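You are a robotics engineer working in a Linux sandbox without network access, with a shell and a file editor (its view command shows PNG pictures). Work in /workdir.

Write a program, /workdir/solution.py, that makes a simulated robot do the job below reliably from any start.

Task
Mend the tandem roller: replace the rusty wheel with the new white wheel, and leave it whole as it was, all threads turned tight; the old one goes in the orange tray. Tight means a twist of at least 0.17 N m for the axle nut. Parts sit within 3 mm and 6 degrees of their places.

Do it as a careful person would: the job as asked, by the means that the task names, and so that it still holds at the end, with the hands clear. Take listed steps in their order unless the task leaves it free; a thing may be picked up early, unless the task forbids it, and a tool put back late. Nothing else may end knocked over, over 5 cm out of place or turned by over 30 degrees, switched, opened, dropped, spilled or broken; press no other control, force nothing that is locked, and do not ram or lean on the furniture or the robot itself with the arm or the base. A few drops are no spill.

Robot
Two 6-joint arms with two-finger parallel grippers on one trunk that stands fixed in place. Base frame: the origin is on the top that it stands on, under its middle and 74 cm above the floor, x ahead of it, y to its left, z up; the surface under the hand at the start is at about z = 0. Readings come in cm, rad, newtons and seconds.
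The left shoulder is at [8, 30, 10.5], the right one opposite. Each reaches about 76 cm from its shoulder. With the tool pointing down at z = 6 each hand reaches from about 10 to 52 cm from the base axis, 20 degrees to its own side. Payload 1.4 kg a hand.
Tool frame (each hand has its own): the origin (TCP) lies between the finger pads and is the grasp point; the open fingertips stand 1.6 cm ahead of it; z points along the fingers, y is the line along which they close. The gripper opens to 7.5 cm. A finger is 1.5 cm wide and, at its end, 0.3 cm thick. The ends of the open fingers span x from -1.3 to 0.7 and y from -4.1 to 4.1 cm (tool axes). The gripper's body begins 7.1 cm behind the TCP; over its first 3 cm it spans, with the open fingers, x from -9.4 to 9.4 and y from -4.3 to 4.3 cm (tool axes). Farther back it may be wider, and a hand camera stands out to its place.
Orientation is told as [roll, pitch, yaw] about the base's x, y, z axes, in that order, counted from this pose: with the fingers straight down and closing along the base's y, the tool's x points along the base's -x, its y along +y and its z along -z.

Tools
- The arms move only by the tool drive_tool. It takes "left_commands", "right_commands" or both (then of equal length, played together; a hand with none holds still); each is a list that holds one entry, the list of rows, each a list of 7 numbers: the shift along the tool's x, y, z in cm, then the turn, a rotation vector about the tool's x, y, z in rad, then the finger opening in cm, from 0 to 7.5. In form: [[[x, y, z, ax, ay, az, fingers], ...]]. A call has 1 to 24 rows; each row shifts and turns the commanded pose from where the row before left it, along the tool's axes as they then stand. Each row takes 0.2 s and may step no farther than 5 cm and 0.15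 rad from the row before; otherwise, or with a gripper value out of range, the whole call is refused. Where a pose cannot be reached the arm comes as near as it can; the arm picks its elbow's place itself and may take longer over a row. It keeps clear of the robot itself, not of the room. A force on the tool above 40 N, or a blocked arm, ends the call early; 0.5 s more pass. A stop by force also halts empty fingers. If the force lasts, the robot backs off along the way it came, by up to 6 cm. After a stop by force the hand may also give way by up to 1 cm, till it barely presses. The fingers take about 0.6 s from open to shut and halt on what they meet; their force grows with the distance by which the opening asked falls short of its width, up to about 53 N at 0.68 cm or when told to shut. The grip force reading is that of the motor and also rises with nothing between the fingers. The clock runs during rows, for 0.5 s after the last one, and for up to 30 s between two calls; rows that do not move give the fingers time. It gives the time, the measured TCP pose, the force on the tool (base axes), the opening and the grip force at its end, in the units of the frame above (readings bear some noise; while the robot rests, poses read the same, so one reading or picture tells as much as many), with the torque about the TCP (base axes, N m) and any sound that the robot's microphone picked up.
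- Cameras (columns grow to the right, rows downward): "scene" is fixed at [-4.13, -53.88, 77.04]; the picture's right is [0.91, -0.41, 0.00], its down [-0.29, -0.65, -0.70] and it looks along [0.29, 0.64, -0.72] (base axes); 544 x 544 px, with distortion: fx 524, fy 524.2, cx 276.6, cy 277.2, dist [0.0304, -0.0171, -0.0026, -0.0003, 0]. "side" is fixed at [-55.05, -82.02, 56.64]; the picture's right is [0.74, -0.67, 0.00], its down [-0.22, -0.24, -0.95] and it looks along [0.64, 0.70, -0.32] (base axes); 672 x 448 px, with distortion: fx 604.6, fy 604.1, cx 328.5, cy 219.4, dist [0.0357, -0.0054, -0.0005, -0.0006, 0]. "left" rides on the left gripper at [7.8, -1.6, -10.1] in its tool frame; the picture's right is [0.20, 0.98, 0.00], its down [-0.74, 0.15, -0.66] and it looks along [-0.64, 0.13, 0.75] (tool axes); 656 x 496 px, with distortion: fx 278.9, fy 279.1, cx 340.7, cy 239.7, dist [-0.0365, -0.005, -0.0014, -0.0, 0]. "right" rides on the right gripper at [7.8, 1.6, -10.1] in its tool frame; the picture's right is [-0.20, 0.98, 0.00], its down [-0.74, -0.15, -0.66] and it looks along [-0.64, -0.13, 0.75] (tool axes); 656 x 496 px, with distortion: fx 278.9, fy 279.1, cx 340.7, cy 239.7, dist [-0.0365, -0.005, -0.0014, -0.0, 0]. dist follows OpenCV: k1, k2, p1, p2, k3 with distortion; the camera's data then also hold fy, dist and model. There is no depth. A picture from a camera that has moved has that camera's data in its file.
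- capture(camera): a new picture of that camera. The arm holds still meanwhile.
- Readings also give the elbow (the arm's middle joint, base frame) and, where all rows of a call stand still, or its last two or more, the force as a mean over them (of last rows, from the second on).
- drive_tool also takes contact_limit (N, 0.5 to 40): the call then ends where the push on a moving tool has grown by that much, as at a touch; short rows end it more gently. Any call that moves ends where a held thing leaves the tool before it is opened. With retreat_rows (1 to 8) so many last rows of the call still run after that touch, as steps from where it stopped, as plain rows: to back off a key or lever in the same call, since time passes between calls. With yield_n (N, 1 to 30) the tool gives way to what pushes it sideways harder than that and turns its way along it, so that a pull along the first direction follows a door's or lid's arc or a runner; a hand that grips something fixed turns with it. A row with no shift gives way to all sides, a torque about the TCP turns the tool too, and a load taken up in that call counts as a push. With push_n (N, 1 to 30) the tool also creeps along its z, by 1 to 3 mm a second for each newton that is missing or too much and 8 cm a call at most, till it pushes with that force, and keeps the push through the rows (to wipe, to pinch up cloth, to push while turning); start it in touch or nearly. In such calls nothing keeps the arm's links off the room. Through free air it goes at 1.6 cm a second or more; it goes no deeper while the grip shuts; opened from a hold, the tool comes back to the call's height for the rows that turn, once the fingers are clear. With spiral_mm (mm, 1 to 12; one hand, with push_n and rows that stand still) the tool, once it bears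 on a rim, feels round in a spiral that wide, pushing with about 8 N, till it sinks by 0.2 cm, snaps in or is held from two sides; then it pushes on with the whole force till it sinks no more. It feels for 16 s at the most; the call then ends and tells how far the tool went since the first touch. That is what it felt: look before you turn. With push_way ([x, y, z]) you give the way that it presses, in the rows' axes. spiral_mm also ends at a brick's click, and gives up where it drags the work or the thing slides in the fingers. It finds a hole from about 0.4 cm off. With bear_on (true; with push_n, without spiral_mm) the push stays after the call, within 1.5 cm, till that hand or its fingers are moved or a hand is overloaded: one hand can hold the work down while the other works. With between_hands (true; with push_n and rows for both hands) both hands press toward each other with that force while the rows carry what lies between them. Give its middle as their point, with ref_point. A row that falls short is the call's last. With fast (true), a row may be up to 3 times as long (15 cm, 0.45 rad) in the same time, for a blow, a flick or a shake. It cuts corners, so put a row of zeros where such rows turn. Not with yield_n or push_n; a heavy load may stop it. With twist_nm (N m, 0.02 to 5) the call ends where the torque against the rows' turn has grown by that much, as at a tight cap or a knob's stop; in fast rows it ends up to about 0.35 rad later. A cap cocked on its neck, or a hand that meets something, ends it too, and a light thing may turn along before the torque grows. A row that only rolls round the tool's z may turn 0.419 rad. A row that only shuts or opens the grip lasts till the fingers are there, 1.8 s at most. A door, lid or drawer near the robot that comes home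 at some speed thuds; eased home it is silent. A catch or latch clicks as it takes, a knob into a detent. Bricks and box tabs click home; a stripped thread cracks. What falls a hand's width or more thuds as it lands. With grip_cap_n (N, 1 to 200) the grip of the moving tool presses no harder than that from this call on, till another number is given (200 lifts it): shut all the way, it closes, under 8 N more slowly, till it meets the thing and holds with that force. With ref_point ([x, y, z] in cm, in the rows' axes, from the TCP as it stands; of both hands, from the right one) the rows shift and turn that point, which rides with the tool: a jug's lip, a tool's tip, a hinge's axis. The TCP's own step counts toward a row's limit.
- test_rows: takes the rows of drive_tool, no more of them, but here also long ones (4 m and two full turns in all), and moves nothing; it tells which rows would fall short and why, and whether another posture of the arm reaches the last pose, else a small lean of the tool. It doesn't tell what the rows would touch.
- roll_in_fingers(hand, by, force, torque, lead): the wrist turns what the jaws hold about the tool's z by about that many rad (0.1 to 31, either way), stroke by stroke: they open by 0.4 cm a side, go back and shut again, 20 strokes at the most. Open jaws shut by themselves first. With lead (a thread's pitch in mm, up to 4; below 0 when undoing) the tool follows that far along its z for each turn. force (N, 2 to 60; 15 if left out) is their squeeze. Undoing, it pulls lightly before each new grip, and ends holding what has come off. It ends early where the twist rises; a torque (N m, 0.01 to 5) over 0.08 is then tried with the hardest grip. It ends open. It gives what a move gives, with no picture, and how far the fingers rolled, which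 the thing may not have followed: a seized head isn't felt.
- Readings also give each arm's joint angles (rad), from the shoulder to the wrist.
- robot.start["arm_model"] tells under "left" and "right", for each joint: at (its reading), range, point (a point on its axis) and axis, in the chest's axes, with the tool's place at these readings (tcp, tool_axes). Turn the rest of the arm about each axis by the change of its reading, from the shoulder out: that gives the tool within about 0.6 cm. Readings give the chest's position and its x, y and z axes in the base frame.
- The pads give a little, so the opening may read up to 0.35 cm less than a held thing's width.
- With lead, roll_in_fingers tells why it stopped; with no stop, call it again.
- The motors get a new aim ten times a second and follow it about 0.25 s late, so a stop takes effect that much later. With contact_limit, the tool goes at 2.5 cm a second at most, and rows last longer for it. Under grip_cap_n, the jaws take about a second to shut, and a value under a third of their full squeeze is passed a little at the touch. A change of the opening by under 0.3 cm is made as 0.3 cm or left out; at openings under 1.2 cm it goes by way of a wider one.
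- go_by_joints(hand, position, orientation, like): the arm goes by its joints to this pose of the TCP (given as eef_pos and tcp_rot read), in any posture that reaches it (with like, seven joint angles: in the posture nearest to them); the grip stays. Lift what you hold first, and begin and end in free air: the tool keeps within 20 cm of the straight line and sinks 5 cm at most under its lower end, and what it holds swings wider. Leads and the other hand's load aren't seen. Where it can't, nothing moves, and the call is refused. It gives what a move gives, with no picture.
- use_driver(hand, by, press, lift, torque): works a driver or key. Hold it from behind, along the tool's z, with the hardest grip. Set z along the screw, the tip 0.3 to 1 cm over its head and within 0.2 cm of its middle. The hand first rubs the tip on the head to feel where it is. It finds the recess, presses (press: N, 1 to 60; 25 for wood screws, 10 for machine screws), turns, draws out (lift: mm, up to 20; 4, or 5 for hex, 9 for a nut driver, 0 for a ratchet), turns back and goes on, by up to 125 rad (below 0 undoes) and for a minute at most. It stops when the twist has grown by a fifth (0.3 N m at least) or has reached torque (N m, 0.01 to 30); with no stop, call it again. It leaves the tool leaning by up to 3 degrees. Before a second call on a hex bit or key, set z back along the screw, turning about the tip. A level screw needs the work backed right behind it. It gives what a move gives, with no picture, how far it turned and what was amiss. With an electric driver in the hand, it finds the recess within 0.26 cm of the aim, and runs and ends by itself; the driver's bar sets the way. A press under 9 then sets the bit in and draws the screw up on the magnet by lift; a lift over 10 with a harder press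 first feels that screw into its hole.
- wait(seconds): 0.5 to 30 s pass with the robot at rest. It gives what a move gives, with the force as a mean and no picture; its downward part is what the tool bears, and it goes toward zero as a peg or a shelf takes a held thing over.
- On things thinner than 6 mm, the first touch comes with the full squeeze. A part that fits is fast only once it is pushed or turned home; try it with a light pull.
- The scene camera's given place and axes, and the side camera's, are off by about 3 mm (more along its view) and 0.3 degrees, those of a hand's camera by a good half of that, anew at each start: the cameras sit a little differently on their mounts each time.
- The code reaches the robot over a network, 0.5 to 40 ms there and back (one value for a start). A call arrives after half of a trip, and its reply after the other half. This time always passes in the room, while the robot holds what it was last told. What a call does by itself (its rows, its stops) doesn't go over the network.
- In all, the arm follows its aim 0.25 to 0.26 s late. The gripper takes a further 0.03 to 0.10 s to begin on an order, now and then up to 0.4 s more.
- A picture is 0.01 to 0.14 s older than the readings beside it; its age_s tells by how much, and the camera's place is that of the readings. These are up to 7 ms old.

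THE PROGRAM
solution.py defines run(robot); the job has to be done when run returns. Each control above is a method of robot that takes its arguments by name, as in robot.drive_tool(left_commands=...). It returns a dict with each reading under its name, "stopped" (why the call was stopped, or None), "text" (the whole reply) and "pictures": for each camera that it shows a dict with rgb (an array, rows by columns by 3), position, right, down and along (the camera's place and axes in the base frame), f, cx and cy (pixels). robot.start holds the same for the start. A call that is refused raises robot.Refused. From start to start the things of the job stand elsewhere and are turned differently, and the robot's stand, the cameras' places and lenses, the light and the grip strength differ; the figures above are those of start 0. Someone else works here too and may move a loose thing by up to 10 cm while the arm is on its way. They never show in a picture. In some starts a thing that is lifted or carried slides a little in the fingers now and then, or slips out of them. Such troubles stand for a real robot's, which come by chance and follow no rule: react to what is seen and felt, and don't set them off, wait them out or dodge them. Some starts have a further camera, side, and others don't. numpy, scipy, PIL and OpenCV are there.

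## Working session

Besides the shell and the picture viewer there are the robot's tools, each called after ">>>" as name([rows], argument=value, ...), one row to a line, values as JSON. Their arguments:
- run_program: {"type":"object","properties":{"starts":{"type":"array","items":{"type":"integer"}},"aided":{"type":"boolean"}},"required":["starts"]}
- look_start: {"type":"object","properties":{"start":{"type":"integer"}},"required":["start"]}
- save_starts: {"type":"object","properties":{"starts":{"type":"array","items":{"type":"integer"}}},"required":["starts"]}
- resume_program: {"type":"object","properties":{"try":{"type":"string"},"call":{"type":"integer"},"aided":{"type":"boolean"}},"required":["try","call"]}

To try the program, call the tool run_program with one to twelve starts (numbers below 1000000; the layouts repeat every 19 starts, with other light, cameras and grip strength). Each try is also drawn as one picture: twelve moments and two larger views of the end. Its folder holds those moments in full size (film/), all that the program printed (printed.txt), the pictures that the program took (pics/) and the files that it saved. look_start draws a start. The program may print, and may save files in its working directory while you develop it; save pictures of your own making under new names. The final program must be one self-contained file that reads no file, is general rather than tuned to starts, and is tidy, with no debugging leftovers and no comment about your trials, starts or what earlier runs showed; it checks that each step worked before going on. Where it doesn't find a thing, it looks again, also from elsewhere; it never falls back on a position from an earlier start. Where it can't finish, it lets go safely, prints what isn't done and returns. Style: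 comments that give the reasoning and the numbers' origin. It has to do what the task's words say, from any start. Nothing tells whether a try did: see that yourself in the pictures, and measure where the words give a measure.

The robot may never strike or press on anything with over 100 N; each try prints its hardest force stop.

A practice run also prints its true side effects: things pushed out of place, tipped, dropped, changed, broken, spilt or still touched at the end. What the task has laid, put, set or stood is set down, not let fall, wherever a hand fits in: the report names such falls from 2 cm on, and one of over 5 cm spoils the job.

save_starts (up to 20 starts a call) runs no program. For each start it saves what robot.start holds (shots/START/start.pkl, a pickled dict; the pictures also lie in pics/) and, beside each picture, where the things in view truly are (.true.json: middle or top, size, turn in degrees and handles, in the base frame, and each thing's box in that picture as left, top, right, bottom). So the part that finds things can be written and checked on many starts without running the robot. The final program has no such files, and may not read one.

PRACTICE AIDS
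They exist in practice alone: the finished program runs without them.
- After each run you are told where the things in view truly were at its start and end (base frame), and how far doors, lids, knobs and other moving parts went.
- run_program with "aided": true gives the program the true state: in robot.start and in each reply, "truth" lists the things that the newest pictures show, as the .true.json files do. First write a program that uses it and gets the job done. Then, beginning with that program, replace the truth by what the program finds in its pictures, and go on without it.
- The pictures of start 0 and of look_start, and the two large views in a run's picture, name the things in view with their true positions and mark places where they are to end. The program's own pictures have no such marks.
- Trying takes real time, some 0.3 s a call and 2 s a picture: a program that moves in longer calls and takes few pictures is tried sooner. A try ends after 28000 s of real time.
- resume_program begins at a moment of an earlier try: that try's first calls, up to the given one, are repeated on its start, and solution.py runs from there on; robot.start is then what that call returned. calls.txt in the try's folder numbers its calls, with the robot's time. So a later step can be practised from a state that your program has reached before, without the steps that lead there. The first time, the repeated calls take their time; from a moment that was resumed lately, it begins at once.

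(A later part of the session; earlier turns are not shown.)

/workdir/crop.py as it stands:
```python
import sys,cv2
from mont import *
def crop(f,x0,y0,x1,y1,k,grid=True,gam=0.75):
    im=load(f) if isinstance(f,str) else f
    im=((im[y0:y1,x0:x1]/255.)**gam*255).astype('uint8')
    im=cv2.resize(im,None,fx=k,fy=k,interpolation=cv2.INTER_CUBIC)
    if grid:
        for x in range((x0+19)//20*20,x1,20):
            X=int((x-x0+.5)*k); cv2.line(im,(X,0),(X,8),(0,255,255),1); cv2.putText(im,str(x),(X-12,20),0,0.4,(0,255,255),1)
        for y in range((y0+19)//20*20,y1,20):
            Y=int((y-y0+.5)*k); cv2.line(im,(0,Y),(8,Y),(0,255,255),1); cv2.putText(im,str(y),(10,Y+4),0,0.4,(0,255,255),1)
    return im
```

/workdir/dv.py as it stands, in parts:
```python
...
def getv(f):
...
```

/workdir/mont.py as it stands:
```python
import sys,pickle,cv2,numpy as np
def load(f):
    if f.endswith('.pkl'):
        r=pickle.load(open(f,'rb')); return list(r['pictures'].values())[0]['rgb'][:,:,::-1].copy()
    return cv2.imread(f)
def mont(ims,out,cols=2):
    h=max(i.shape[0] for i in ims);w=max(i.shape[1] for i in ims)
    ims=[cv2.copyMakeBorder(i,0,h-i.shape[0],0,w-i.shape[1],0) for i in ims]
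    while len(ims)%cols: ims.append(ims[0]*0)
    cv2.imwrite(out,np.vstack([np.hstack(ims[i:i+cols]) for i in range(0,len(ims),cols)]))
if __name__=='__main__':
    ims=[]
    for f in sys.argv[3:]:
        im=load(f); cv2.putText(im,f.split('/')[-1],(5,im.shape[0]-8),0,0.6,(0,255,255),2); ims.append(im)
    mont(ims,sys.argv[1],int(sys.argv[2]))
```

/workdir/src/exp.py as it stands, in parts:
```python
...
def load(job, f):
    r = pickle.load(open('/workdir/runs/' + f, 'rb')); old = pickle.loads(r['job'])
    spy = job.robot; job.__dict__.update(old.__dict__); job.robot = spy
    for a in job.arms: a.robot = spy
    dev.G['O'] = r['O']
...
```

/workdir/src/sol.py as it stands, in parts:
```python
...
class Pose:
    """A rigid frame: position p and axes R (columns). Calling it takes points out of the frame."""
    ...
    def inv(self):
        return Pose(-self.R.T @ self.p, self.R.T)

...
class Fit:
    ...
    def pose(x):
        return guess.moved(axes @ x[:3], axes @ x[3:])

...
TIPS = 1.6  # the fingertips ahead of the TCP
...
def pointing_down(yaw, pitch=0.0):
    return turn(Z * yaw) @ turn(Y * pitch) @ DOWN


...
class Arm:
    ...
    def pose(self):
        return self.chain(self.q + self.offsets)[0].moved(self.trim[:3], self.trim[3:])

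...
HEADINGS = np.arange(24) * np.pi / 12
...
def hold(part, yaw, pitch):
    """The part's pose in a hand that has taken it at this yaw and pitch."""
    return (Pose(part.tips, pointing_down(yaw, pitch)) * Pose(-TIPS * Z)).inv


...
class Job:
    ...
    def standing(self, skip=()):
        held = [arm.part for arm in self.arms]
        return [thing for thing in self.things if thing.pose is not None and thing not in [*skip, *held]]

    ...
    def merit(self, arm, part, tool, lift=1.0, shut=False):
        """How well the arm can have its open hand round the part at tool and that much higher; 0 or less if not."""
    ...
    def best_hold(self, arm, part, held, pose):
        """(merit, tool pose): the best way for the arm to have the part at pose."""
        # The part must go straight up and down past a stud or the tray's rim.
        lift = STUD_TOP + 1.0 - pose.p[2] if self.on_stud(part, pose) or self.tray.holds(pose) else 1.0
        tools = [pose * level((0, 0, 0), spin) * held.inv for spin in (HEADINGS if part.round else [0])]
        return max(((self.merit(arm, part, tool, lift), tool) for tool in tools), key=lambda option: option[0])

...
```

>>> run_program(starts=[344,345,346,347,348,349,350,351,352,353,354,355], aided=true)

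```text
start 344: the program ran to its end; ended at 594 s after 375 calls; force stops 0; side effects: none; picture: runs/044_start344/film.png
truly, at the start (base frame, cm): white wheel middle [27.8, 4.6, 2.4], turned -90.0 degrees; white wheel middle [12.4, 9.2, 0.8], turned 175.0 degrees; side plate middle [28.5, 1.0, 4.1], turned -90.0 degrees; axle nut middle [27.8, 4.6, 4.2], turned -90.0 degrees; axle nut middle [27.8, -2.6, 4.2], turned -90.0 degrees; rusty wheel middle [27.8, -2.6, 2.4], turned -90.0 degrees; orange tray top [27.8, -22.5, 0.4], turned -90.0 degrees; orange tray middle [27.8, -22.5, 1.5], turned -90.0 degrees; leaflet middle [50.7, 13.7, 13.3], turned -90.0 degrees; plate gasket middle [30.8, -43.5, 2.0], turned 0.0 degrees; parts board middle [28.8, -46.5, 0.9], turned -90.0 degrees; backplate middle [30.8, -50.7, 2.1], turned 0.0 degrees; plate nut middle [17.0, -40.7, 1.5], turned -90.0 degrees; thumb turn middle [17.0, -52.1, 1.9], turned -90.0 degrees; door offcut middle [32.8, -69.0, 3.2], turned -90.0 degrees; leaflet middle [53.9, -69.0, 13.3], turned -90.0 degrees
truly, at the end (base frame, cm): 
done wheel ++++++

start 345: the program ran to its end; ended at 837 s after 450 calls; force stops 0; side effects: none; picture: runs/044_start345/film.png
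truly, at the start (base frame, cm): white wheel middle [32.8, 4.6, 2.4], turned -90.0 degrees; white wheel middle [13.1, 2.0, 0.8], turned 92.0 degrees; side plate middle [33.5, 1.0, 4.1], turned -90.0 degrees; axle nut middle [32.8, 4.6, 4.2], turned -90.0 degrees; axle nut middle [32.8, -2.6, 4.2], turned -90.0 degrees; rusty wheel middle [32.8, -2.6, 2.4], turned -90.0 degrees; orange tray top [32.8, -22.5, 0.4], turned -90.0 degrees; orange tray middle [32.8, -22.5, 1.5], turned -90.0 degrees; plate gasket middle [35.8, -43.5, 2.0], turned 0.0 degrees; parts board middle [33.8, -46.5, 0.9], turned -90.0 degrees; plate nut middle [22.0, -40.7, 1.5], turned -90.0 degrees; backplate middle [35.8, -50.7, 2.1], turned 0.0 degrees; leaflet middle [54.3, 7.4, 13.3], turned -85.0 degrees; plate nut middle [22.0, -46.3, 1.5], turned -90.0 degrees; door offcut middle [37.8, -69.0, 3.2], turned -90.0 degrees; leaflet middle [58.9, -69.0, 13.3], turned -90.0 degrees
truly, at the end (base frame, cm): white wheel middle [32.8, 4.6, 2.4], turned -90.0 degrees; white wheel middle [13.1, 2.0, 0.8], turned 92.0 degrees; side plate middle [22.3, 18.5, 0.8], turned -90.0 degrees; axle nut middle [21.7, 5.2, 0.7], turned 23.0 degrees; axle nut middle [23.9, -8.7, 0.7], turned -20.0 degrees; rusty wheel middle [32.8, -2.6, 2.4], turned -90.0 degrees; orange tray top [32.7, -22.9, 0.4], turned -87.0 degrees; orange tray middle [32.7, -22.9, 1.5], turned -87.0 degrees; plate gasket middle [35.8, -43.5, 2.0], turned 0.0 degrees; parts board middle [33.8, -46.5, 0.9], turned -90.0 degrees; backplate middle [35.8, -50.7, 2.1], turned 0.0 degrees; plate nut middle [22.0, -40.7, 1.5], turned -90.0 degrees; leaflet middle [54.3, 7.4, 13.3], turned -85.0 degrees; plate nut middle [22.0, -46.3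, 1.5], turned -90.0 degrees; door offcut middle [37.8, -69.0, 3.2], turned -90.0 degrees; leaflet middle [58.9, -69.0, 13.3], turned -90.0 degrees
done plate ++++++

start 346: the program ran to its end; ended at 477 s after 226 calls; force stops 0; side effects: none; picture: runs/044_start346/film.png
truly, at the start (base frame, cm): white wheel middle [32.8, 14.6, 2.4], turned -90.0 degrees; white wheel middle [42.8, 15.4, 0.8], turned -155.0 degrees; side plate middle [33.5, 11.0, 4.1], turned -90.0 degrees; axle nut middle [32.8, 14.6, 4.2], turned -90.0 degrees; axle nut middle [32.8, 7.4, 4.2], turned -90.0 degrees; rusty wheel middle [32.8, 7.4, 2.4], turned -90.0 degrees; orange tray top [32.8, -12.5, 0.4], turned -90.0 degrees; plate gasket middle [35.8, -33.5, 2.0], turned 0.0 degrees; parts board middle [33.8, -36.5, 0.9], turned -90.0 degrees; backplate middle [35.8, -40.7, 2.1], turned 0.0 degrees; plate nut middle [22.0, -30.7, 1.5], turned -90.0 degrees; leaflet middle [59.3, 19.6, 13.3], turned -91.0 degrees; orange tray middle [32.8, -12.5, 1.5], turned -90.0 degrees; plate nut middle [22.0, -36.3, 1.5], turned -90.0 degrees; thumb turn middle [22.0, -42.1, 1.9], turned -90.0 degrees; door offcut middle [37.8, -59.0, 3.2], turned -90.0 degrees
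truly, at the end (base frame, cm): white wheel middle [32.8, 14.6, 2.4], turned -87.0 degrees; white wheel middle [42.8, 15.4, 0.8], turned -155.0 degrees; side plate middle [24.6, 15.9, 0.8], turned -94.0 degrees; axle nut middle [18.7, 14.7, 0.7], turned -15.0 degrees; axle nut middle [20.7, 8.6, 0.7], turned 141.0 degrees; rusty wheel middle [32.8, 7.4, 2.4], turned -90.0 degrees; orange tray top [32.8, -12.5, 0.4], turned -90.0 degrees; plate gasket middle [35.8, -33.5, 2.0], turned 0.0 degrees; parts board middle [33.8, -36.5, 0.9], turned -90.0 degrees; backplate middle [35.8, -40.7, 2.1], turned 0.0 degrees; plate nut middle [22.0, -30.7, 1.5], turned -90.0 degrees; orange tray middle [32.8, -12.5, 1.5], turned -90.0 degrees; leaflet middle [59.3, 19.6, 13.3], turned -91.0 degrees; plate nut middle [22.0, -36.3, 1.5], turned -90.0 degrees; thumb turn middle [22.0, -42.1, 1.9], turned -90.0 degrees; door offcut middle [37.8, -59.0, 3.2], turned -90.0 degrees
done plate +-

start 347: the program ran to its end; ended at 811 s after 403 calls; force stops 0; side effects: none; picture: runs/044_start347/film.png
truly, at the start (base frame, cm): white wheel middle [27.8, 4.6, 2.4], turned -90.0 degrees; white wheel middle [35.9, 10.5, 0.8], turned 82.0 degrees; side plate middle [28.5, 1.0, 4.1], turned -90.0 degrees; axle nut middle [27.8, 4.6, 4.2], turned -90.0 degrees; axle nut middle [27.8, -2.6, 4.2], turned -90.0 degrees; rusty wheel middle [27.8, -2.6, 2.4], turned -90.0 degrees; orange tray top [27.8, -22.5, 0.4], turned -90.0 degrees; orange tray middle [27.8, -22.5, 1.5], turned -90.0 degrees; plate gasket middle [30.8, -43.5, 2.0], turned 0.0 degrees; parts board middle [28.8, -46.5, 0.9], turned -90.0 degrees; backplate middle [30.8, -50.7, 2.1],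 turned 0.0 degrees; plate nut middle [17.0, -40.7, 1.5], turned -90.0 degrees; leaflet middle [53.2, 2.9, 13.3], turned -89.0 degrees; plate nut middle [17.0, -46.3, 1.5], turned -90.0 degrees; thumb turn middle [17.0, -52.1, 1.9], turned -90.0 degrees; door offcut middle [32.8, -69.0, 3.2], turned -90.0 degrees
truly, at the end (base frame, cm): white wheel middle [27.8, 4.6, 2.4], turned -89.0 degrees; white wheel middle [35.9, 10.5, 0.8], turned 82.0 degrees; side plate middle [22.6, -3.1, 0.8], turned -90.0 degrees; axle nut middle [16.2, 4.5, 0.7], turned -24.0 degrees; axle nut middle [18.4, -9.6, 0.7], turned -15.0 degrees; rusty wheel middle [27.8, -2.6, 2.4], turned -90.0 degrees; orange tray top [27.8, -22.5, 0.4], turned -90.0 degrees; orange tray middle [27.8, -22.5, 1.5], turned -90.0 degrees; plate gasket middle [30.8, -43.5, 2.0], turned 0.0 degrees; parts board middle [28.8, -46.5, 0.9], turned -90.0 degrees; backplate middle [30.8, -50.7, 2.1], turned 0.0 degrees; plate nut middle [17.0, -40.7, 1.5], turned -90.0 degrees; leaflet middle [53.2, 2.9, 13.3], turned -89.0 degrees; plate nut middle [17.0, -46.3, 1.5], turned -90.0 degrees; thumb turn middle [17.0, -52.1, 1.9], turned -90.0 degrees; leaflet middle [53.9, -69.0, 13.3], turned -90.0 degrees
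done plate +++++-

start 348: the program crashed; ended at 607 s after 311 calls; force stops 0; side effects: none; picture: runs/044_start348/film.png
truly, at the start (base frame, cm): white wheel middle [32.8, 4.6, 2.4], turned -90.0 degrees; white wheel middle [21.1, 6.3, 0.8], turned -80.0 degrees; side plate middle [33.5, 1.0, 4.1], turned -90.0 degrees; axle nut middle [32.8, 4.6, 4.2], turned -90.0 degrees; axle nut middle [32.8, -2.6, 4.2], turned -90.0 degrees; rusty wheel middle [32.8, -2.6, 2.4], turned -90.0 degrees; orange tray top [32.8, -22.5, 0.4], turned -90.0 degrees; orange tray middle [32.8, -22.5, 1.5], turned -90.0 degrees; plate gasket middle [35.8, -43.5, 2.0], turned 0.0 degrees; leaflet middle [53.8, 11.8, 13.3], turned -77.0 degrees; parts board middle [33.8, -46.5, 0.9], turned -90.0 degrees; plate nut middle [22.0, -40.7, 1.5], turned -90.0 degrees; backplate middle [35.8, -50.7, 2.1], turned 0.0 degrees; thumb turn middle [22.0, -52.1, 1.9], turned -90.0 degrees; door offcut middle [37.8, -69.0, 3.2], turned -90.0 degrees; leaflet middle [58.9, -69.0, 13.3], turned -90.0 degrees
truly, at the end (base frame, cm): white wheel middle [32.8, 4.6, 2.4], turned -90.0 degrees; white wheel middle [20.3, 6.2, 0.8], turned -78.0 degrees; side plate middle [24.9, 4.7, 0.8], turned -87.0 degrees; axle nut middle [17.0, 0.4, 0.7], turned -88.0 degrees; axle nut middle [23.4, -6.8, 0.7], turned -15.0 degrees; rusty wheel middle [32.9, -2.6, 2.4], turned -90.0 degrees; orange tray top [32.8, -22.5, 0.4], turned -90.0 degrees; leaflet middle [53.8, 11.8, 13.3], turned -77.0 degrees; orange tray middle [32.8, -22.5, 1.5], turned -90.0 degrees
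Traceback (most recent call last):
  File "solution.py", line 5, in run
    dev.run(robot, only=dev.torture('mix',6))
    ~~~~~~~^^^^^^^^^^^^^^^^^^^^^^^^^^^^^^^^^^
  File "/workdir/src/dev.py", line 116, in run
    if callable(only): return only(job)
                              ~~~~^^^^^
  File "/workdir/src/dev.py", line 189, in go
    job.park(); sol.print('done', which, res)
    ~~~~~~~~^^
  File "/workdir/src/sol.py", line 928, in park
    self.go(self.busy, self.busy.home)
    ~~~~~~~^^^^^^^^^^^^^^^^^^^^^^^^^^^
  File "/workdir/src/dev.py", line 48, in g
    r = f(self, *a, **k)
  File "/workdir/src/sol.py", line 912, in go
    self.rise(arm, self.safe_height(arm, arm.pose, opening))
    ~~~~~~~~~^^^^^^^^^^^^^^^^^^^^^^^^^^^^^^^^^^^^^^^^^^^^^^^
  File "/workdir/src/sol.py", line 902, in rise
    arm.travel(start.moved(Z * (height + extra - start.p[2])))
    ~~~~~~~~~~^^^^^^^^^^^^^^^^^^^^^^^^^^^^^^^^^^^^^^^^^^^^^^^^
  File "/workdir/src/dev.py", line 48, in g
    r = f(self, *a, **k)
  File "/workdir/src/sol.py", line 760, in travel
    self.follow(self.between(self.pose, goal, step), free)
    ~~~~~~~~~~~^^^^^^^^^^^^^^^^^^^^^^^^^^^^^^^^^^^^^^^^^^^
  File "/workdir/src/sol.py", line 755, in follow
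    stop = self.send(aims[i:i + 22], free and i + 22 >= len(aims))
  File "/workdir/src/sol.py", line 719, in send
    raise Trouble(f"a move of the {self.side} hand fell short")
sol.Trouble: a move of the right hand fell short

start 349: the program ran to its end; ended at 680 s after 395 calls; force stops 0; side effects: none; picture: runs/044_start349/film.png
truly, at the start (base frame, cm): white wheel middle [37.8, 4.6, 2.4], turned -90.0 degrees; white wheel middle [26.6, -4.2, 0.8], turned -7.0 degrees; side plate middle [38.5, 1.0, 4.1], turned -90.0 degrees; axle nut middle [37.8, 4.6, 4.2], turned -90.0 degrees; axle nut middle [37.8, -2.6, 4.2], turned -90.0 degrees; rusty wheel middle [37.8, -2.6, 2.4], turned -90.0 degrees; orange tray top [37.8, -22.5, 0.4], turned -90.0 degrees; orange tray middle [37.8, -22.5, 1.5], turned -90.0 degrees; plate gasket middle [40.8, -43.5, 2.0], turned 0.0 degrees; plate nut middle [27.0, -40.7, 1.5], turned -90.0 degrees; parts board middle [38.8, -46.5, 0.9], turned -90.0 degrees; backplate middle [40.8, -50.7, 2.1], turned 0.0 degrees; plate nut middle [27.0, -46.3, 1.5], turned -90.0 degrees; thumb turn middle [27.0, -52.1, 1.9], turned -90.0 degrees; leaflet middle [60.5, -7.4, 13.3], turned -94.0 degrees; door offcut middle [42.8, -69.0, 3.2], turned -90.0 degrees
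truly, at the end (base frame, cm): white wheel middle [37.9, 4.6, 2.4], turned -88.0 degrees; white wheel middle [21.9, -4.3, 0.8], turned 9.0 degrees; side plate middle [21.2, -17.7, 0.8], turned -90.0 degrees; axle nut middle [27.9, 5.3, 0.7], turned -26.0 degrees; axle nut middle [28.2, -12.0, 0.7], turned -15.0 degrees; rusty wheel middle [37.8, -2.6, 2.4], turned -90.0 degrees; orange tray top [37.8, -22.5, 0.4], turned -90.0 degrees; orange tray middle [37.8, -22.5, 1.5], turned -90.0 degrees; plate gasket middle [40.8, -43.5, 2.0], turned 0.0 degrees; plate nut middle [27.0, -40.7, 1.5], turned -90.0 degrees; parts board middle [38.8, -46.5, 0.9], turned -90.0 degrees; plate nut middle [27.0, -46.3, 1.5], turned -90.0 degrees; backplate middle [40.8, -50.7, 2.1], turned 0.0 degrees; thumb turn middle [27.0, -52.1, 1.9], turned -90.0 degrees; leaflet middle [60.5, -7.4, 13.3], turned -94.0 degrees; door offcut middle [42.8, -69.0, 3.2], turned -90.0 degrees
done plate ++++++

start 350: the program ran to its end; ended at 1437 s after 797 calls; force stops 0; side effects: none; picture: runs/044_start350/film.png
truly, at the start (base frame, cm): white wheel middle [32.8, 4.6, 2.4], turned -90.0 degrees; white wheel middle [22.0, 16.6, 0.8], turned 46.0 degrees; side plate middle [33.5, 1.0, 4.1], turned -90.0 degrees; axle nut middle [32.8, 4.6, 4.2], turned -90.0 degrees; axle nut middle [32.8, -2.6, 4.2], turned -90.0 degrees; rusty wheel middle [32.8, -2.6, 2.4], turned -90.0 degrees; orange tray top [32.8, -22.5, 0.4], turned -90.0 degrees; orange tray middle [32.8, -22.5, 1.5], turned -90.0 degrees; plate gasket middle [35.8, -43.5, 2.0], turned 0.0 degrees; parts board middle [33.8, -46.5, 0.9], turned -90.0 degrees; plate nut middle [22.0, -40.7, 1.5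], turned -90.0 degrees; backplate middle [35.8, -50.7, 2.1], turned 0.0 degrees; leaflet middle [57.4, 6.4, 13.3], turned -97.0 degrees; door offcut middle [37.8, -69.0, 3.2], turned -90.0 degrees; leaflet middle [58.9, -69.0, 13.3], turned -90.0 degrees
truly, at the end (base frame, cm): white wheel middle [32.8, 4.6, 2.4], turned -91.0 degrees; white wheel middle [22.9, 13.4, 0.8], turned -29.0 degrees; side plate middle [16.3, 1.2, 0.8], turned -90.0 degrees; axle nut middle [24.4, 4.4, 0.7], turned -42.0 degrees; axle nut middle [22.7, -8.1, 0.7], turned -12.0 degrees; rusty wheel middle [32.7, -22.6, 1.2], turned -150.0 degrees; orange tray top [32.8, -22.5, 0.4], turned -90.0 degrees; orange tray middle [32.8, -22.5, 1.5], turned -90.0 degrees; plate gasket middle [35.8, -43.5, 2.0], turned 0.0 degrees; parts board middle [33.8, -46.5, 0.9], turned -90.0 degrees; backplate middle [35.8, -50.7, 2.1], turned 0.0 degrees; plate nut middle [22.0, -40.7, 1.5], turned -90.0 degrees; plate nut middle [22.0, -46.3, 1.5], turned -90.0 degrees; leaflet middle [57.4, 6.4, 13.3], turned -97.0 degrees; thumb turn middle [22.0, -52.1, 1.9], turned -90.0 degrees; door offcut middle [37.8, -69.0, 3.2], turned -90.0 degrees
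done wheel ++++++

start 351: the program ran to its end; ended at 881 s after 432 calls; force stops 0; side effects: none; picture: runs/044_start351/film.png
truly, at the start (base frame, cm): white wheel middle [32.8, 4.6, 2.4], turned -90.0 degrees; white wheel middle [23.2, 21.3, 0.8], turned 55.0 degrees; side plate middle [33.5, 1.0, 4.1], turned -90.0 degrees; axle nut middle [32.8, 4.6, 4.2], turned -90.0 degrees; axle nut middle [32.8, -2.6, 4.2], turned -90.0 degrees; rusty wheel middle [32.8, -2.6, 2.4], turned -90.0 degrees; orange tray top [32.8, -22.5, 0.4], turned -90.0 degrees; orange tray middle [32.8, -22.5, 1.5], turned -90.0 degrees; plate gasket middle [35.8, -43.5, 2.0], turned 0.0 degrees; parts board middle [33.8, -46.5, 0.9], turned -90.0 degrees; plate nut middle [22.0, -40.7, 1.5], turned -90.0 degrees; backplate middle [35.8, -50.7, 2.1], turned 0.0 degrees; leaflet middle [53.0, -7.9, 13.3], turned -91.0 degrees; plate nut middle [22.0, -46.3, 1.5], turned -90.0 degrees; door offcut middle [37.8, -69.0, 3.2], turned -90.0 degrees; leaflet middle [58.9, -69.0, 13.3], turned -90.0 degrees
truly, at the end (base frame, cm): white wheel middle [32.8, 4.6, 2.4], turned -90.0 degrees; white wheel middle [29.9, 0.7, 3.6], turned -107.0 degrees; side plate middle [14.1, 7.3, 0.8], turned -90.0 degrees; axle nut middle [20.2, 5.3, 0.7], turned -42.0 degrees; axle nut middle [19.1, -3.0, 0.7], turned 9.0 degrees; rusty wheel middle [32.9, -22.4, 1.2], turned -135.0 degrees; orange tray top [32.8, -22.5, 0.4], turned -90.0 degrees; orange tray middle [32.8, -22.5, 1.5], turned -90.0 degrees; plate gasket middle [35.8, -43.5, 2.0], turned 0.0 degrees; parts board middle [33.8, -46.5, 0.9], turned -90.0 degrees; plate nut middle [22.0, -40.7, 1.5],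 turned -90.0 degrees; backplate middle [35.8, -50.7, 2.1], turned 0.0 degrees; leaflet middle [55.2, -8.8, 13.3], turned -85.0 degrees; plate nut middle [22.0, -46.3, 1.5], turned -90.0 degrees; door offcut middle [37.8, -69.0, 3.2], turned -90.0 degrees; leaflet middle [58.9, -69.0, 13.3], turned -90.0 degrees
done wheel -

start 352: the program ran to its end; ended at 616 s after 416 calls; force stops 0; side effects: none; picture: runs/044_start352/film.png
truly, at the start (base frame, cm): white wheel middle [37.8, 9.6, 2.4], turned -90.0 degrees; white wheel middle [25.5, 11.7, 0.8], turned 63.0 degrees; side plate middle [38.5, 6.0, 4.1], turned -90.0 degrees; axle nut middle [37.8, 9.6, 4.2], turned -90.0 degrees; axle nut middle [37.8, 2.4, 4.2], turned -90.0 degrees; rusty wheel middle [37.8, 2.4, 2.4], turned -90.0 degrees; orange tray top [37.8, -17.5, 0.4], turned -90.0 degrees; plate gasket middle [40.8, -38.5, 2.0], turned 0.0 degrees; orange tray middle [37.8, -17.5, 1.5], turned -90.0 degrees; parts board middle [38.8, -41.5, 0.9], turned -90.0 degrees; plate nut middle [27.0, -35.7, 1.5], turned -90.0 degrees; backplate middle [40.8, -45.7, 2.1], turned 0.0 degrees; leaflet middle [56.1, 17.3, 13.3], turned -91.0 degrees; plate nut middle [27.0, -41.3, 1.5], turned -90.0 degrees; thumb turn middle [27.0, -47.1, 1.9], turned -90.0 degrees; door offcut middle [42.8, -64.0, 3.2], turned -90.0 degrees
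truly, at the end (base frame, cm): white wheel middle [37.8, 9.6, 2.4], turned -87.0 degrees; white wheel middle [27.0, 12.7, 0.8], turned 168.0 degrees; side plate middle [21.4, -2.4, 0.8], turned -90.0 degrees; axle nut middle [28.0, 5.3, 0.7], turned -27.0 degrees; axle nut middle [28.1, -0.8, 0.7], turned -39.0 degrees; rusty wheel middle [37.9, -17.6, 1.2], turned -15.0 degrees; orange tray top [37.8, -17.5, 0.4], turned -90.0 degrees; plate gasket middle [40.8, -38.5, 2.0], turned 0.0 degrees; parts board middle [38.8, -41.5, 0.9], turned -90.0 degrees; orange tray middle [37.8, -17.5, 1.5], turned -90.0 degrees; plate nut middle [27.0, -35.7, 1.5], turned -90.0 degrees; backplate middle [40.8, -45.7, 2.1], turned 0.0 degrees; leaflet middle [56.1, 17.3, 13.3], turned -91.0 degrees; plate nut middle [27.0, -41.3, 1.5], turned -90.0 degrees; thumb turn middle [27.0, -47.1, 1.9], turned -90.0 degrees; door offcut middle [42.8, -64.0, 3.2], turned -90.0 degrees
done wheel ++++++

start 353: the program ran to its end; ended at 1288 s after 617 calls; force stops 0; side effects: none; picture: runs/044_start353/film.png
truly, at the start (base frame, cm): white wheel middle [32.8, 14.6, 2.4], turned -90.0 degrees; white wheel middle [21.5, 8.7, 0.8], turned -63.0 degrees; side plate middle [33.5, 11.0, 4.1], turned -90.0 degrees; axle nut middle [32.8, 14.6, 4.2], turned -90.0 degrees; axle nut middle [32.8, 7.4, 4.2], turned -90.0 degrees; rusty wheel middle [32.8, 7.4, 2.4], turned -90.0 degrees; orange tray top [32.8, -12.5, 0.4], turned -90.0 degrees; plate gasket middle [35.8, -33.5, 2.0], turned 0.0 degrees; parts board middle [33.8, -36.5, 0.9], turned -90.0 degrees; backplate middle [35.8, -40.7, 2.1], turned 0.0 degrees; plate nut middle [22.0, -30.7, 1.5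], turned -90.0 degrees; orange tray middle [32.8, -12.5, 1.5], turned -90.0 degrees; plate nut middle [22.0, -36.3, 1.5], turned -90.0 degrees; leaflet middle [55.9, 14.2, 13.3], turned -84.0 degrees; thumb turn middle [22.0, -42.1, 1.9], turned -90.0 degrees; door offcut middle [37.8, -59.0, 3.2], turned -90.0 degrees
truly, at the end (base frame, cm): white wheel middle [32.8, 14.6, 2.4], turned -90.0 degrees; white wheel middle [15.7, 9.8, 0.8], turned -60.0 degrees; side plate middle [24.8, 5.5, 0.8], turned -94.0 degrees; axle nut middle [21.6, 16.3, 0.7], turned -36.0 degrees; axle nut middle [21.6, 3.0, 0.7], turned -81.0 degrees; rusty wheel middle [32.9, 7.4, 2.4], turned -90.0 degrees; orange tray top [32.8, -12.5, 0.4], turned -90.0 degrees; plate gasket middle [35.8, -33.5, 2.0], turned 0.0 degrees; parts board middle [33.8, -36.5, 0.9], turned -90.0 degrees; backplate middle [35.8, -40.7, 2.1], turned 0.0 degrees; plate nut middle [22.0, -30.7, 1.5], turned -90.0 degrees; plate nut middle [22.0, -36.3, 1.5], turned -90.0 degrees; orange tray middle [32.8, -12.5, 1.5], turned -90.0 degrees; leaflet middle [55.9, 14.2, 13.3], turned -84.0 degrees; thumb turn middle [22.0, -42.1, 1.9], turned -90.0 degrees; door offcut middle [37.8, -59.0, 3.2], turned -90.0 degrees
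done plate ++++

start 354: the program ran to its end; ended at 666 s after 417 calls; force stops 0; side effects: none; picture: runs/044_start354/film.png
truly, at the start (base frame, cm): white wheel middle [32.8, 14.6, 2.4], turned -90.0 degrees; white wheel middle [17.8, 8.9, 0.8], turned 7.0 degrees; side plate middle [33.5, 11.0, 4.1], turned -90.0 degrees; axle nut middle [32.8, 14.6, 4.2], turned -90.0 degrees; axle nut middle [32.8, 7.4, 4.2], turned -90.0 degrees; rusty wheel middle [32.8, 7.4, 2.4], turned -90.0 degrees; orange tray top [32.8, -12.5, 0.4], turned -90.0 degrees; plate gasket middle [35.8, -33.5, 2.0], turned 0.0 degrees; leaflet middle [52.4, 20.5, 13.3], turned -75.0 degrees; parts board middle [33.8, -36.5, 0.9], turned -90.0 degrees; backplate middle [35.8, -40.7, 2.1], turned 0.0 degrees; plate nut middle [22.0, -30.7, 1.5], turned -90.0 degrees; orange tray middle [32.8, -12.5, 1.5], turned -90.0 degrees; plate nut middle [22.0, -36.3, 1.5], turned -90.0 degrees; door offcut middle [37.8, -59.0, 3.2], turned -90.0 degrees; leaflet middle [58.9, -59.0, 13.3], turned -90.0 degrees
truly, at the end (base frame, cm): white wheel middle [32.9, 14.6, 2.4], turned -89.0 degrees; white wheel middle [25.7, 8.1, 1.1], turned 6.0 degrees; side plate middle [24.5, 4.0, 0.8], turned -90.0 degrees; axle nut middle [22.4, 14.3, 0.7], turned 134.0 degrees; axle nut middle [18.1, 3.8, 0.7], turned 6.0 degrees; rusty wheel middle [32.7, -12.6, 1.2], turned 0.0 degrees; orange tray top [32.8, -12.5, 0.4], turned -90.0 degrees; plate gasket middle [35.8, -33.5, 2.0], turned 0.0 degrees; leaflet middle [52.4, 20.5, 13.3], turned -75.0 degrees; parts board middle [33.8, -36.5, 0.9], turned -90.0 degrees; backplate middle [35.8, -40.7, 2.1], turned 0.0 degrees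; plate nut middle [22.0, -30.7, 1.5], turned -90.0 degrees; plate nut middle [22.0, -36.3, 1.5], turned -90.0 degrees; orange tray middle [32.8, -12.5, 1.5], turned -90.0 degrees; door offcut middle [37.8, -59.0, 3.2], turned -90.0 degrees; leaflet middle [58.9, -59.0, 13.3], turned -90.0 degrees
done wheel ++++++

start 355: the program ran to its end; ended at 699 s after 426 calls; force stops 0; side effects: none; picture: runs/044_start355/film.png
truly, at the start (base frame, cm): white wheel middle [27.8, 4.6, 2.4], turned -90.0 degrees; white wheel middle [19.9, 23.0, 0.8], turned -100.0 degrees; side plate middle [28.5, 1.0, 4.1], turned -90.0 degrees; axle nut middle [27.8, 4.6, 4.2], turned -90.0 degrees; axle nut middle [27.8, -2.6, 4.2], turned -90.0 degrees; rusty wheel middle [27.8, -2.6, 2.4], turned -90.0 degrees; orange tray top [27.8, -22.5, 0.4], turned -90.0 degrees; orange tray middle [27.8, -22.5, 1.5], turned -90.0 degrees; plate gasket middle [30.8, -43.5, 2.0], turned 0.0 degrees; parts board middle [28.8, -46.5, 0.9], turned -90.0 degrees; backplate middle [30.8, -50.7, 2.1], turned 0.0 degrees; plate nut middle [17.0, -40.7, 1.5], turned -90.0 degrees; plate nut middle [17.0, -46.3, 1.5], turned -90.0 degrees; leaflet middle [51.0, -0.6, 13.3], turned -93.0 degrees; thumb turn middle [17.0, -52.1, 1.9], turned -90.0 degrees; door offcut middle [32.8, -69.0, 3.2], turned -90.0 degrees
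truly, at the end (base frame, cm): white wheel middle [27.8, 4.6, 2.4], turned -90.0 degrees; white wheel middle [13.1, 5.9, 0.8], turned 43.0 degrees; side plate middle [12.5, -7.3, 0.8], turned -90.0 degrees; axle nut middle [19.5, 4.8, 0.7], turned 6.0 degrees; axle nut middle [17.7, -3.0, 0.7], turned -15.0 degrees; rusty wheel middle [27.8, -22.5, 1.2], turned -135.0 degrees; orange tray top [27.8, -22.5, 0.4], turned -90.0 degrees; orange tray middle [27.8, -22.5, 1.5], turned -90.0 degrees; plate gasket middle [30.8, -43.5, 2.0], turned 0.0 degrees; parts board middle [28.8, -46.5, 0.9], turned -90.0 degrees; backplate middle [30.8, -50.7, 2.1], turned 0.0 degrees; plate nut middle [17.0, -40.7, 1.5], turned -90.0 degrees; leaflet middle [51.0, -0.6, 13.3], turned -93.0 degrees; plate nut middle [17.0, -46.3, 1.5], turned -90.0 degrees; thumb turn middle [17.0, -52.1, 1.9], turned -90.0 degrees; door offcut middle [32.8, -69.0, 3.2], turned -90.0 degrees
done wheel ++++++
```

```bash
cd /workdir; for s in 346 347 348 351; do echo "#### $s"; f=runs/044_start$s/log.txt; n=$(grep -n "DROP" $f | tail -1 | cut -d: -f1); tail -n +$n $f | grep -E "DROP|LANDED|PRINT|!!" | cut -c1-200 | head -24; done
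```

```text
#### 346
[182 401s] DROP side plate [-2.82  4.69  5.54]
[186 405s] LANDED true [-8.9  4.9  0. ] tilt 0 yaw -94.0
[193 415s] PRINT drag [-8.33  4.93  0.1 ] [0. 0. 1.]
[193 415s] PRINT Trouble: no hand gets at the side plate as it lies.
[199 423s] PRINT drag [-8.31  4.92  0.08] [0. 0. 1.]
[199 423s] PRINT Trouble: no hand gets at the side plate as it lies.
[205 432s] PRINT drag [-8.32  4.93  0.1 ] [0. 0. 1.]
[205 432s] PRINT Trouble: no hand gets at the side plate as it lies.
[211 447s] PRINT drag [-8.3   4.94  0.09] [0. 0. 1.]
[211 447s] PRINT Trouble: no hand gets at the side plate as it lies.
[217 455s] PRINT drag [-8.32  4.94  0.1 ] [0. 0. 1.]
[217 455s] PRINT Trouble: no hand gets at the side plate as it lies.
[223 470s] PRINT drag [-8.34  4.94  0.15] [0. 0. 1.]
[223 470s] PRINT Trouble: no hand gets at the side plate as it lies.
[225 474s] PRINT NOT CLEARED 1 no hand gets at the side plate as it lies
[226 477s] PRINT done plate +-
#### 347
[287 504s] DROP side plate [-3.02 -3.9   5.4 ]
[291 508s] LANDED true [-5.9 -4.1 -0.1] tilt 179 yaw -90.0
[311 556s] PRINT Trouble: the side plate is not between the fingers.
[328 606s] PRINT Trouble: the side plate is not between the fingers.
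[345 654s] PRINT Trouble: the side plate is not between the fingers.
[363 706s] PRINT Trouble: the side plate is not between the fingers.
[381 755s] PRINT Trouble: the side plate is not between the fingers.
[399 803s] PRINT Trouble: the side plate is not between the fingers.
[402 806s] PRINT NOT CLEARED 5 the side plate is not between the fingers
[403 811s] PRINT done plate +++++-
#### 348
[148 297s] DROP side plate [-3.87  2.39  5.37]
[152 300s] LANDED true [-8.   1.9  0. ] tilt 0 yaw -87.0
[159 310s] PRINT drag [-7.26  1.89 -0.02] [0. 0. 1.]
[173 340s] PRINT drag [-7.43  2.08 -0.01] [0. 0. 1.]
[188 370s] PRINT drag [-7.54  2.36 -0.  ] [0. 0. 1.]
[203 408s] PRINT drag [-7.41  2.66 -0.01] [0. 0. 1.]
[218 445s] PRINT drag [-7.53  2.9  -0.  ] [0. 0. 1.]
[236 486s] PRINT drag [-7.69  3.15 -0.02] [0. 0. 1.]
[251 516s] PRINT drag [-7.79  3.32 -0.01] [0. 0. 1.]
[265 553s] PRINT drag [-7.87  3.5  -0.05] [0. 0. 1.]
[274 578s] !! ['right hand out of reach, approached as far as the arm can: row 3 (row 3: the arm would meet the other arm; sho']
[275 579s] PRINT Trouble: a move of the right hand fell short.
[278 582s] !! ['right hand out of reach, approached as far as the arm can: row 1 (row 1: the arm would meet the other arm; sho']
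[280 583s] !! ['right hand out of reach, approached as far as the arm can: row 1 (row 1: the arm would meet the other arm; sho']
[281 584s] PRINT Trouble: a move of the right hand fell short.
[284 586s] !! ['right hand out of reach, approached as far as the arm can: row 1 (row 1: the arm would meet the other arm; sho']
[286 588s] !! ['right hand out of reach, approached as far as the arm can: row 1 (row 1: the arm would meet the other arm; sho']
[287 588s] PRINT Trouble: a move of the right hand fell short.
[290 591s] !! ['right hand out of reach, approached as far as the arm can: row 1 (row 1: the arm would meet the other arm; sho']
[292 592s] !! ['right hand out of reach, approached as far as the arm can: row 1 (row 1: the arm would meet the other arm; sho']
[293 593s] PRINT Trouble: a move of the right hand fell short.
[296 596s] !! ['right hand out of reach, approached as far as the arm can: row 1 (row 1: the arm would meet the other arm; sho']
[298 597s] !! ['right hand out of reach, approached as far as the arm can: row 1 (row 1: the arm would meet the other arm; sho']
[299 598s] PRINT Trouble: a move of the right hand fell short.
#### 351
[216 457s] DROP new white wheel [-2.11 -3.04  5.73]
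[220 461s] LANDED true [-2.9 -0.3  0.9] tilt 90 yaw -107.0
[340 701s] PRINT Trouble: the new white wheel is not to be found.
[431 878s] PRINT Trouble: the new white wheel is not to be found.
[431 878s] PRINT NOT CLEARED 0 
[432 881s] PRINT done wheel -
```

```bash
cd /workdir && for r in $(ls runs | cut -d_ -f1 | sort -u); do n=$(ls -d runs/${r}_* | wc -l); d=$(grep -l "DROP" runs/${r}_*/log.txt 2>/dev/null | wc -l); if [ $d = 0 ]; then echo "run $r ($n): $(cat runs/${r}_*/printed.txt 2>/dev/null | grep Trouble | cut -c10-60 | sort | uniq -c | sort -rn | head -4 | awk '{$1=$1};1' | tr '\n' ';')"; fi; done | tail -28
```

```text
run 008 (1): 
run 009 (1): 
run 010 (1): 
run 011 (1): 
run 012 (1): 
run 013 (1): 
run 014 (3): 2 t the rusty wheel in the tray Trouble('the rusty wh;
run 015 (6): 2 t the new wheel on Trouble('the new white wheel is;1 ghten the second nut Trouble('the nut is not on its;1 ft the side plate off Trouble('the left hand cannot;
run 016 (1): 
run 017 (1): 
run 018 (1): 
run 019 (6): 3 a move of the right hand fell short.;2 a move of the left hand fell short.;1 the rusty wheel cannot be set down as it is held.;1 the new white wheel does not go on the stud.;
run 020 (1): 
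run 021 (1): 
run 022 (1): 1 a move of the left hand fell short.;
run 023 (6): 8 the roller is not to be found.;4 a move of the right hand fell short.;3 the rusty wheel is not to be found.;2 the new white wheel does not sit in the fingers as;
run 024 (1): 
run 025 (4): 1 the new white wheel does not lie where it was put.;
run 026 (6): 8 the roller is not to be found.;2 nd the roller Trouble('the roller is not to be foun;1 the new white wheel does not go on the stud.;1 the axle nut does not lie where it was put.;
run 030 (1): 
run 031 (6): 3 a move of the left hand fell short.;1 the fingers slid off the nut.;1 the fingers met something on their way down.;1 the axle nut is not between the fingers.;
run 032 (1): 
run 033 (1): 
run 034 (12): 5 the fingers met something on their way down.;4 no hand can take the new white wheel where it lies.;2 no hand can take the side plate where it lies.;1 there is no free place for the side plate.;
run 037 (11): 1 the fingers met something on their way down.;
run 038 (6): 2 the fingers do not fit round the axle nut as it lie;1 the left hand stopped in row 5 (left hand): the hel;1 the left hand stopped in row 17 (left hand): the he;1 the left hand stopped in row 10 (left hand): the he;
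run 040 (1): 
run 041 (3): 
```

```bash
cd /workdir && sed -n '/\[186 /,/\[199 /p' runs/044_start346/log.txt | cut -c1-200; ls runs/044_start346/v019*; sed -n '/\[265 /,/\[281 /p' runs/044_start348/log.txt | cut -c1-220
```

```text
[186 405s] LANDED true [-8.9  4.9  0. ] tilt 0 yaw -94.0
[186 405s] RECOVER left side plate
[188 406s]    jaws 2.18 [-0.15  4.67  7.75] yaw -90 tilt 0.5 w 2.21 g 0.0 F [0.4, -0.7, 0.0] T -0.02
[189 408s]    travel [-0.15  4.67 10.04] -> [-0.12  4.72 10.27] yaw -90 tilt 0.4 w 2.21 g 0.1 F [0.3, 0.6, -2.1] T 0.03
[189 408s] go left [-5.38  6.12  9.  ] -29 tilt 0
[191 412s] look left 85 0.92 corr [-0.11 -0.23  0.2 ] [-0.3 -0.1 -0.4] at [-5.43  5.77  9.4 ] yaw -30 tilt 0.7 w 7.47
[191 412s]    NOT1 side plate 31 0.24 [-2.8   4.55  4.43] tilt 1.1 yaw 0.2 0.5 true [-8.9  4.9  0. ] tilt 0 yaw -94.0
[191 412s]    seen77 side plate 151 0.95 [-8.99  4.97  0.07] tilt 0.3 yaw -4.1 1.0 true [-8.9  4.9  0. ] tilt 0 yaw -94.0
[191 412s] go left [-11.     6.44   9.  ] -36 tilt 0
[193 415s] look left 44 1.0 corr [0.04 0.17 0.02] [-0.  -0.   0.5] at [-11.11   6.58   9.14] yaw -35 tilt 0.6 w 7.47
[193 415s]    seen1 side plate 127 0.9 [-9.02  4.98  0.1 ] tilt 0.4 yaw -4.0 0.99 true [-8.9  4.9  0. ] tilt 0 yaw -94.0
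[193 415s]    seen77 side plate 127 0.9 [-9.02  4.98  0.1 ] tilt 0.4 yaw -4.0 0.99 true [-8.9  4.9  0. ] tilt 0 yaw -94.0
[193 415s] PRINT drag [-8.33  4.93  0.1 ] [0. 0. 1.]
[193 415s] PRINT Trouble: no hand gets at the side plate as it lies.
[193 415s] RECOVER left None
[195 419s]    jaws 7.5 [-11.11   6.58   9.1 ] yaw -35 tilt 0.6 w 7.47 g 0.0 F [0.4, 0.4, -0.2] T 0.0
[195 419s] go left [-11.01   6.43   9.  ] -36 tilt 0
[197 420s] look left 52 0.98 corr [-0.01 -0.03  0.02] [-0.1  0.  -0. ] at [-11.02   6.29   9.03] yaw -36 tilt 0.2 w 7.47
[197 420s]    seen1 side plate 128 0.91 [-9.02  4.97  0.11] tilt 0.6 yaw -4.0 0.99 true [-8.9  4.9  0. ] tilt 0 yaw -94.0
[197 420s]    seen77 side plate 128 0.91 [-9.02  4.97  0.11] tilt 0.6 yaw -4.0 0.99 true [-8.9  4.9  0. ] tilt 0 yaw -94.0
[197 420s] go left [-11.01   6.43   9.  ] -36 tilt 0
[199 423s] look left 50 0.98 corr [-0.05 -0.05 -0.03] [ 0.1  0.1 -0.3] at [-11.     6.34   8.94] yaw -36 tilt 0.1 w 7.47
runs/044_start346/v0191_left.pkl
runs/044_start346/v0193_left.pkl
runs/044_start346/v0197_left.pkl
runs/044_start346/v0199_left.pkl
[265 553s] look left 118 0.94 corr [-0.01  0.01  0.01] [ 0.  0. -0.] at [-10.86   6.81   9.07] yaw -55 tilt 0.2 w 7.5
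[265 553s]    seen1 side plate 110 0.69 [-8.59  4.13 -0.08] tilt 0.5 yaw 3.1 0.95 true [-8.6  3.5  0. ] tilt 0 yaw -87.0
[265 553s]    seen77 side plate 140 0.89 [-8.57  3.46 -0.05] tilt 0.3 yaw 3.2 0.97 true [-8.6  3.5  0. ] tilt 0 yaw -87.0
[265 553s]    seen396 side plate 141 0.9 [-8.57  3.46 -0.04] tilt 0.3 yaw 3.2 0.97 true [-8.6  3.5  0. ] tilt 0 yaw -87.0
[265 553s] PRINT drag [-7.87  3.5  -0.05] [0. 0. 1.]
[265 553s] go right [-7.87  3.5   2.15] 60 tilt 0
[265 553s] go left [ 5.87 21.31 12.65] 0 tilt 1
[270 572s] look right 40 0.95 corr [ 0.04 -0.03 -0.01] [-0. -0. -0.] at [-8.07  3.58  3.71] yaw 60 tilt 0.2 w 0.0
[271 573s]    travel [-7.87  3.5   2.15] -> [-7.94  3.54  2.25] yaw 60 tilt 0.2 w 0.0 g 44.6 F [0.2, 0.0, 1.1] T -0.04
[272 575s]    travel [-7.87  3.5   1.45] -> [-8.01  3.5   1.76] yaw 60 tilt 0.1 w 0.0 g 44.2 F [0.6, 1.5, 4.9] T -0.04
[274 578s] !! ['right hand out of reach, approached as far as the arm can: row 3 (row 3: the arm would meet the other arm; sho']
[275 579s] PRINT Trouble: a move of the right hand fell short.
[275 579s] RECOVER right None
[277 581s]    jaws 2.5 [-8.53  5.19  3.02] yaw 60 tilt 1.1 w 2.5 g 0.1 F [0.6, -0.2, -0.4] T 0.03
[278 582s] !! ['right hand out of reach, approached as far as the arm can: row 1 (row 1: the arm would meet the other arm; sho']
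[279 582s] go left [-10.67   7.14   9.  ] -54 tilt 0
[279 582s] go right [  6.87 -30.21  12.21] 0 tilt 1
[280 583s] !! ['right hand out of reach, approached as far as the arm can: row 1 (row 1: the arm would meet the other arm; sho']
[281 584s] PRINT Trouble: a move of the right hand fell short.
```

```bash
cd /workdir && python - <<'E'
import pickle,glob,numpy as np
np.set_printoptions(precision=1,suppress=True,linewidth=200)
L=[];R=[]
for f in glob.glob('runs/0[34]*/start.pkl'):
    s=pickle.load(open(f,'rb')); L.append(np.r_[s['left_eef_pos'],s['left_tcp_rot']]); R.append(np.r_[s['right_eef_pos'],s['right_tcp_rot']])
for A in (L,R):
    A=np.array(A); print(len(A)); print(np.percentile(A,[0,5,25,50,75,95,100],axis=0))
E
grep -l "other arm" runs/*/log.txt; grep -h -o "row [0-9]*: the arm would meet the other arm.*" runs/044_start348/*.txt | head -3
cat > tmp/dbg.py <<'E'
import sys; sys.path.insert(0,'/workdir')
from dv import *
v=getv('runs/044_start346/v0199_left.pkl'); job=v.job; part=job.plate
print(v.O.inv(part.pose.p),[ (t.name,v.O.inv(t.pose.p)) for t in job.standing()])
top=part.pose(part.middle)+Z*.3
for arm in job.arms:
    print(arm.side,arm.mishaps and len(arm.mishaps),[round(job.merit(arm,part,Pose(top + Z * (TIPS + 0.3), pointing_down(yaw)),shut=True),2) for yaw in HEADINGS])
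    print([round(job.best_hold(arm,part,hold(part,yaw,p),part.pose)[0],2) for yaw in (-np.pi/2,np.pi/2) for p in (0,-.25,.25)])
E
python tmp/dbg.py
```

```text
98
[[30.6  7.5  7.9 -0.  -0.  -1.1]
 [30.6 21.9 10.9 -0.   0.  -0. ]
 [39.5 29.4 11.4 -0.   0.   0. ]
 [39.7 29.4 11.5 -0.   0.   0. ]
 [39.8 29.5 12.1 -0.   0.   0. ]
 [39.9 29.5 12.9 -0.   0.   0. ]
 [39.9 29.5 13.1 -0.   0.   0. ]]
98
[[ 39.7 -30.   12.1   0.   -0.   -0. ]
 [ 39.7 -29.5  12.1   0.    0.   -0. ]
 [ 39.8 -29.5  12.2   0.    0.   -0. ]
 [ 39.8 -29.5  12.2   0.    0.   -0. ]
 [ 39.8 -29.5  12.2   0.    0.   -0. ]
 [ 39.9 -29.4  13.1   0.    0.   -0. ]
 [ 40.6 -29.4  13.1   0.    0.   -0. ]]
runs/023_start8/log.txt
runs/042_start335/log.txt
runs/044_start345/log.txt
runs/044_start348/log.txt
runs/044_start354/log.txt
row 3: the arm would meet the other arm; sho']
row 1: the arm would meet the other arm; sho']
row 1: the arm would meet the other arm; sho']
[-9.02  4.97  0.11] [('stand', array([-33.99, -11.19,   0.  ])), ('roller', array([0., 0., 0.])), ('orange tray', array([ -0.49, -23.2 ,   0.  ])), ('side plate', array([-9.02,  4.97,  0.11])), ('new white wheel', array([-0. ,  3.6,  1.6])), ('rusty wheel', array([ 0. , -3.6,  1.6])), ('new white wheel', array([10.02,  4.3 ,  0.  ])), ('axle nut', array([-8.61, -2.52,  0.02])), ('axle nut', array([-8.63,  3.49,  0.04]))]
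left 2 [-1.0, -1.0, -1.0, -1.0, -1.0, -1.0, -1.0, -1.0, -1.0, -1.0, -1.0, -1.0, -1.0, -1.0, -1.0, -1.0, -1.0, -1.0, -1.0, -1.0, -1.0, -1.0, -1.0, -1.0]
[-1.0, -1.0, -1.0, -1.0, -1.0, -1.0]
right [] [-1.0, -1.0, -1.0, -1.0, -1.0, -1.0, -1.0, -1.0, -1.0, -1.0, -1.0, -1.0, -1.0, -1.0, -1.0, -1.0, -1.0, -1.0, -1.0, -1.0, -1.0, -1.0, -1.0, -1.0]
[-1.0, -1.0, -1.0, -1.0, -1.0, -1.0]
```

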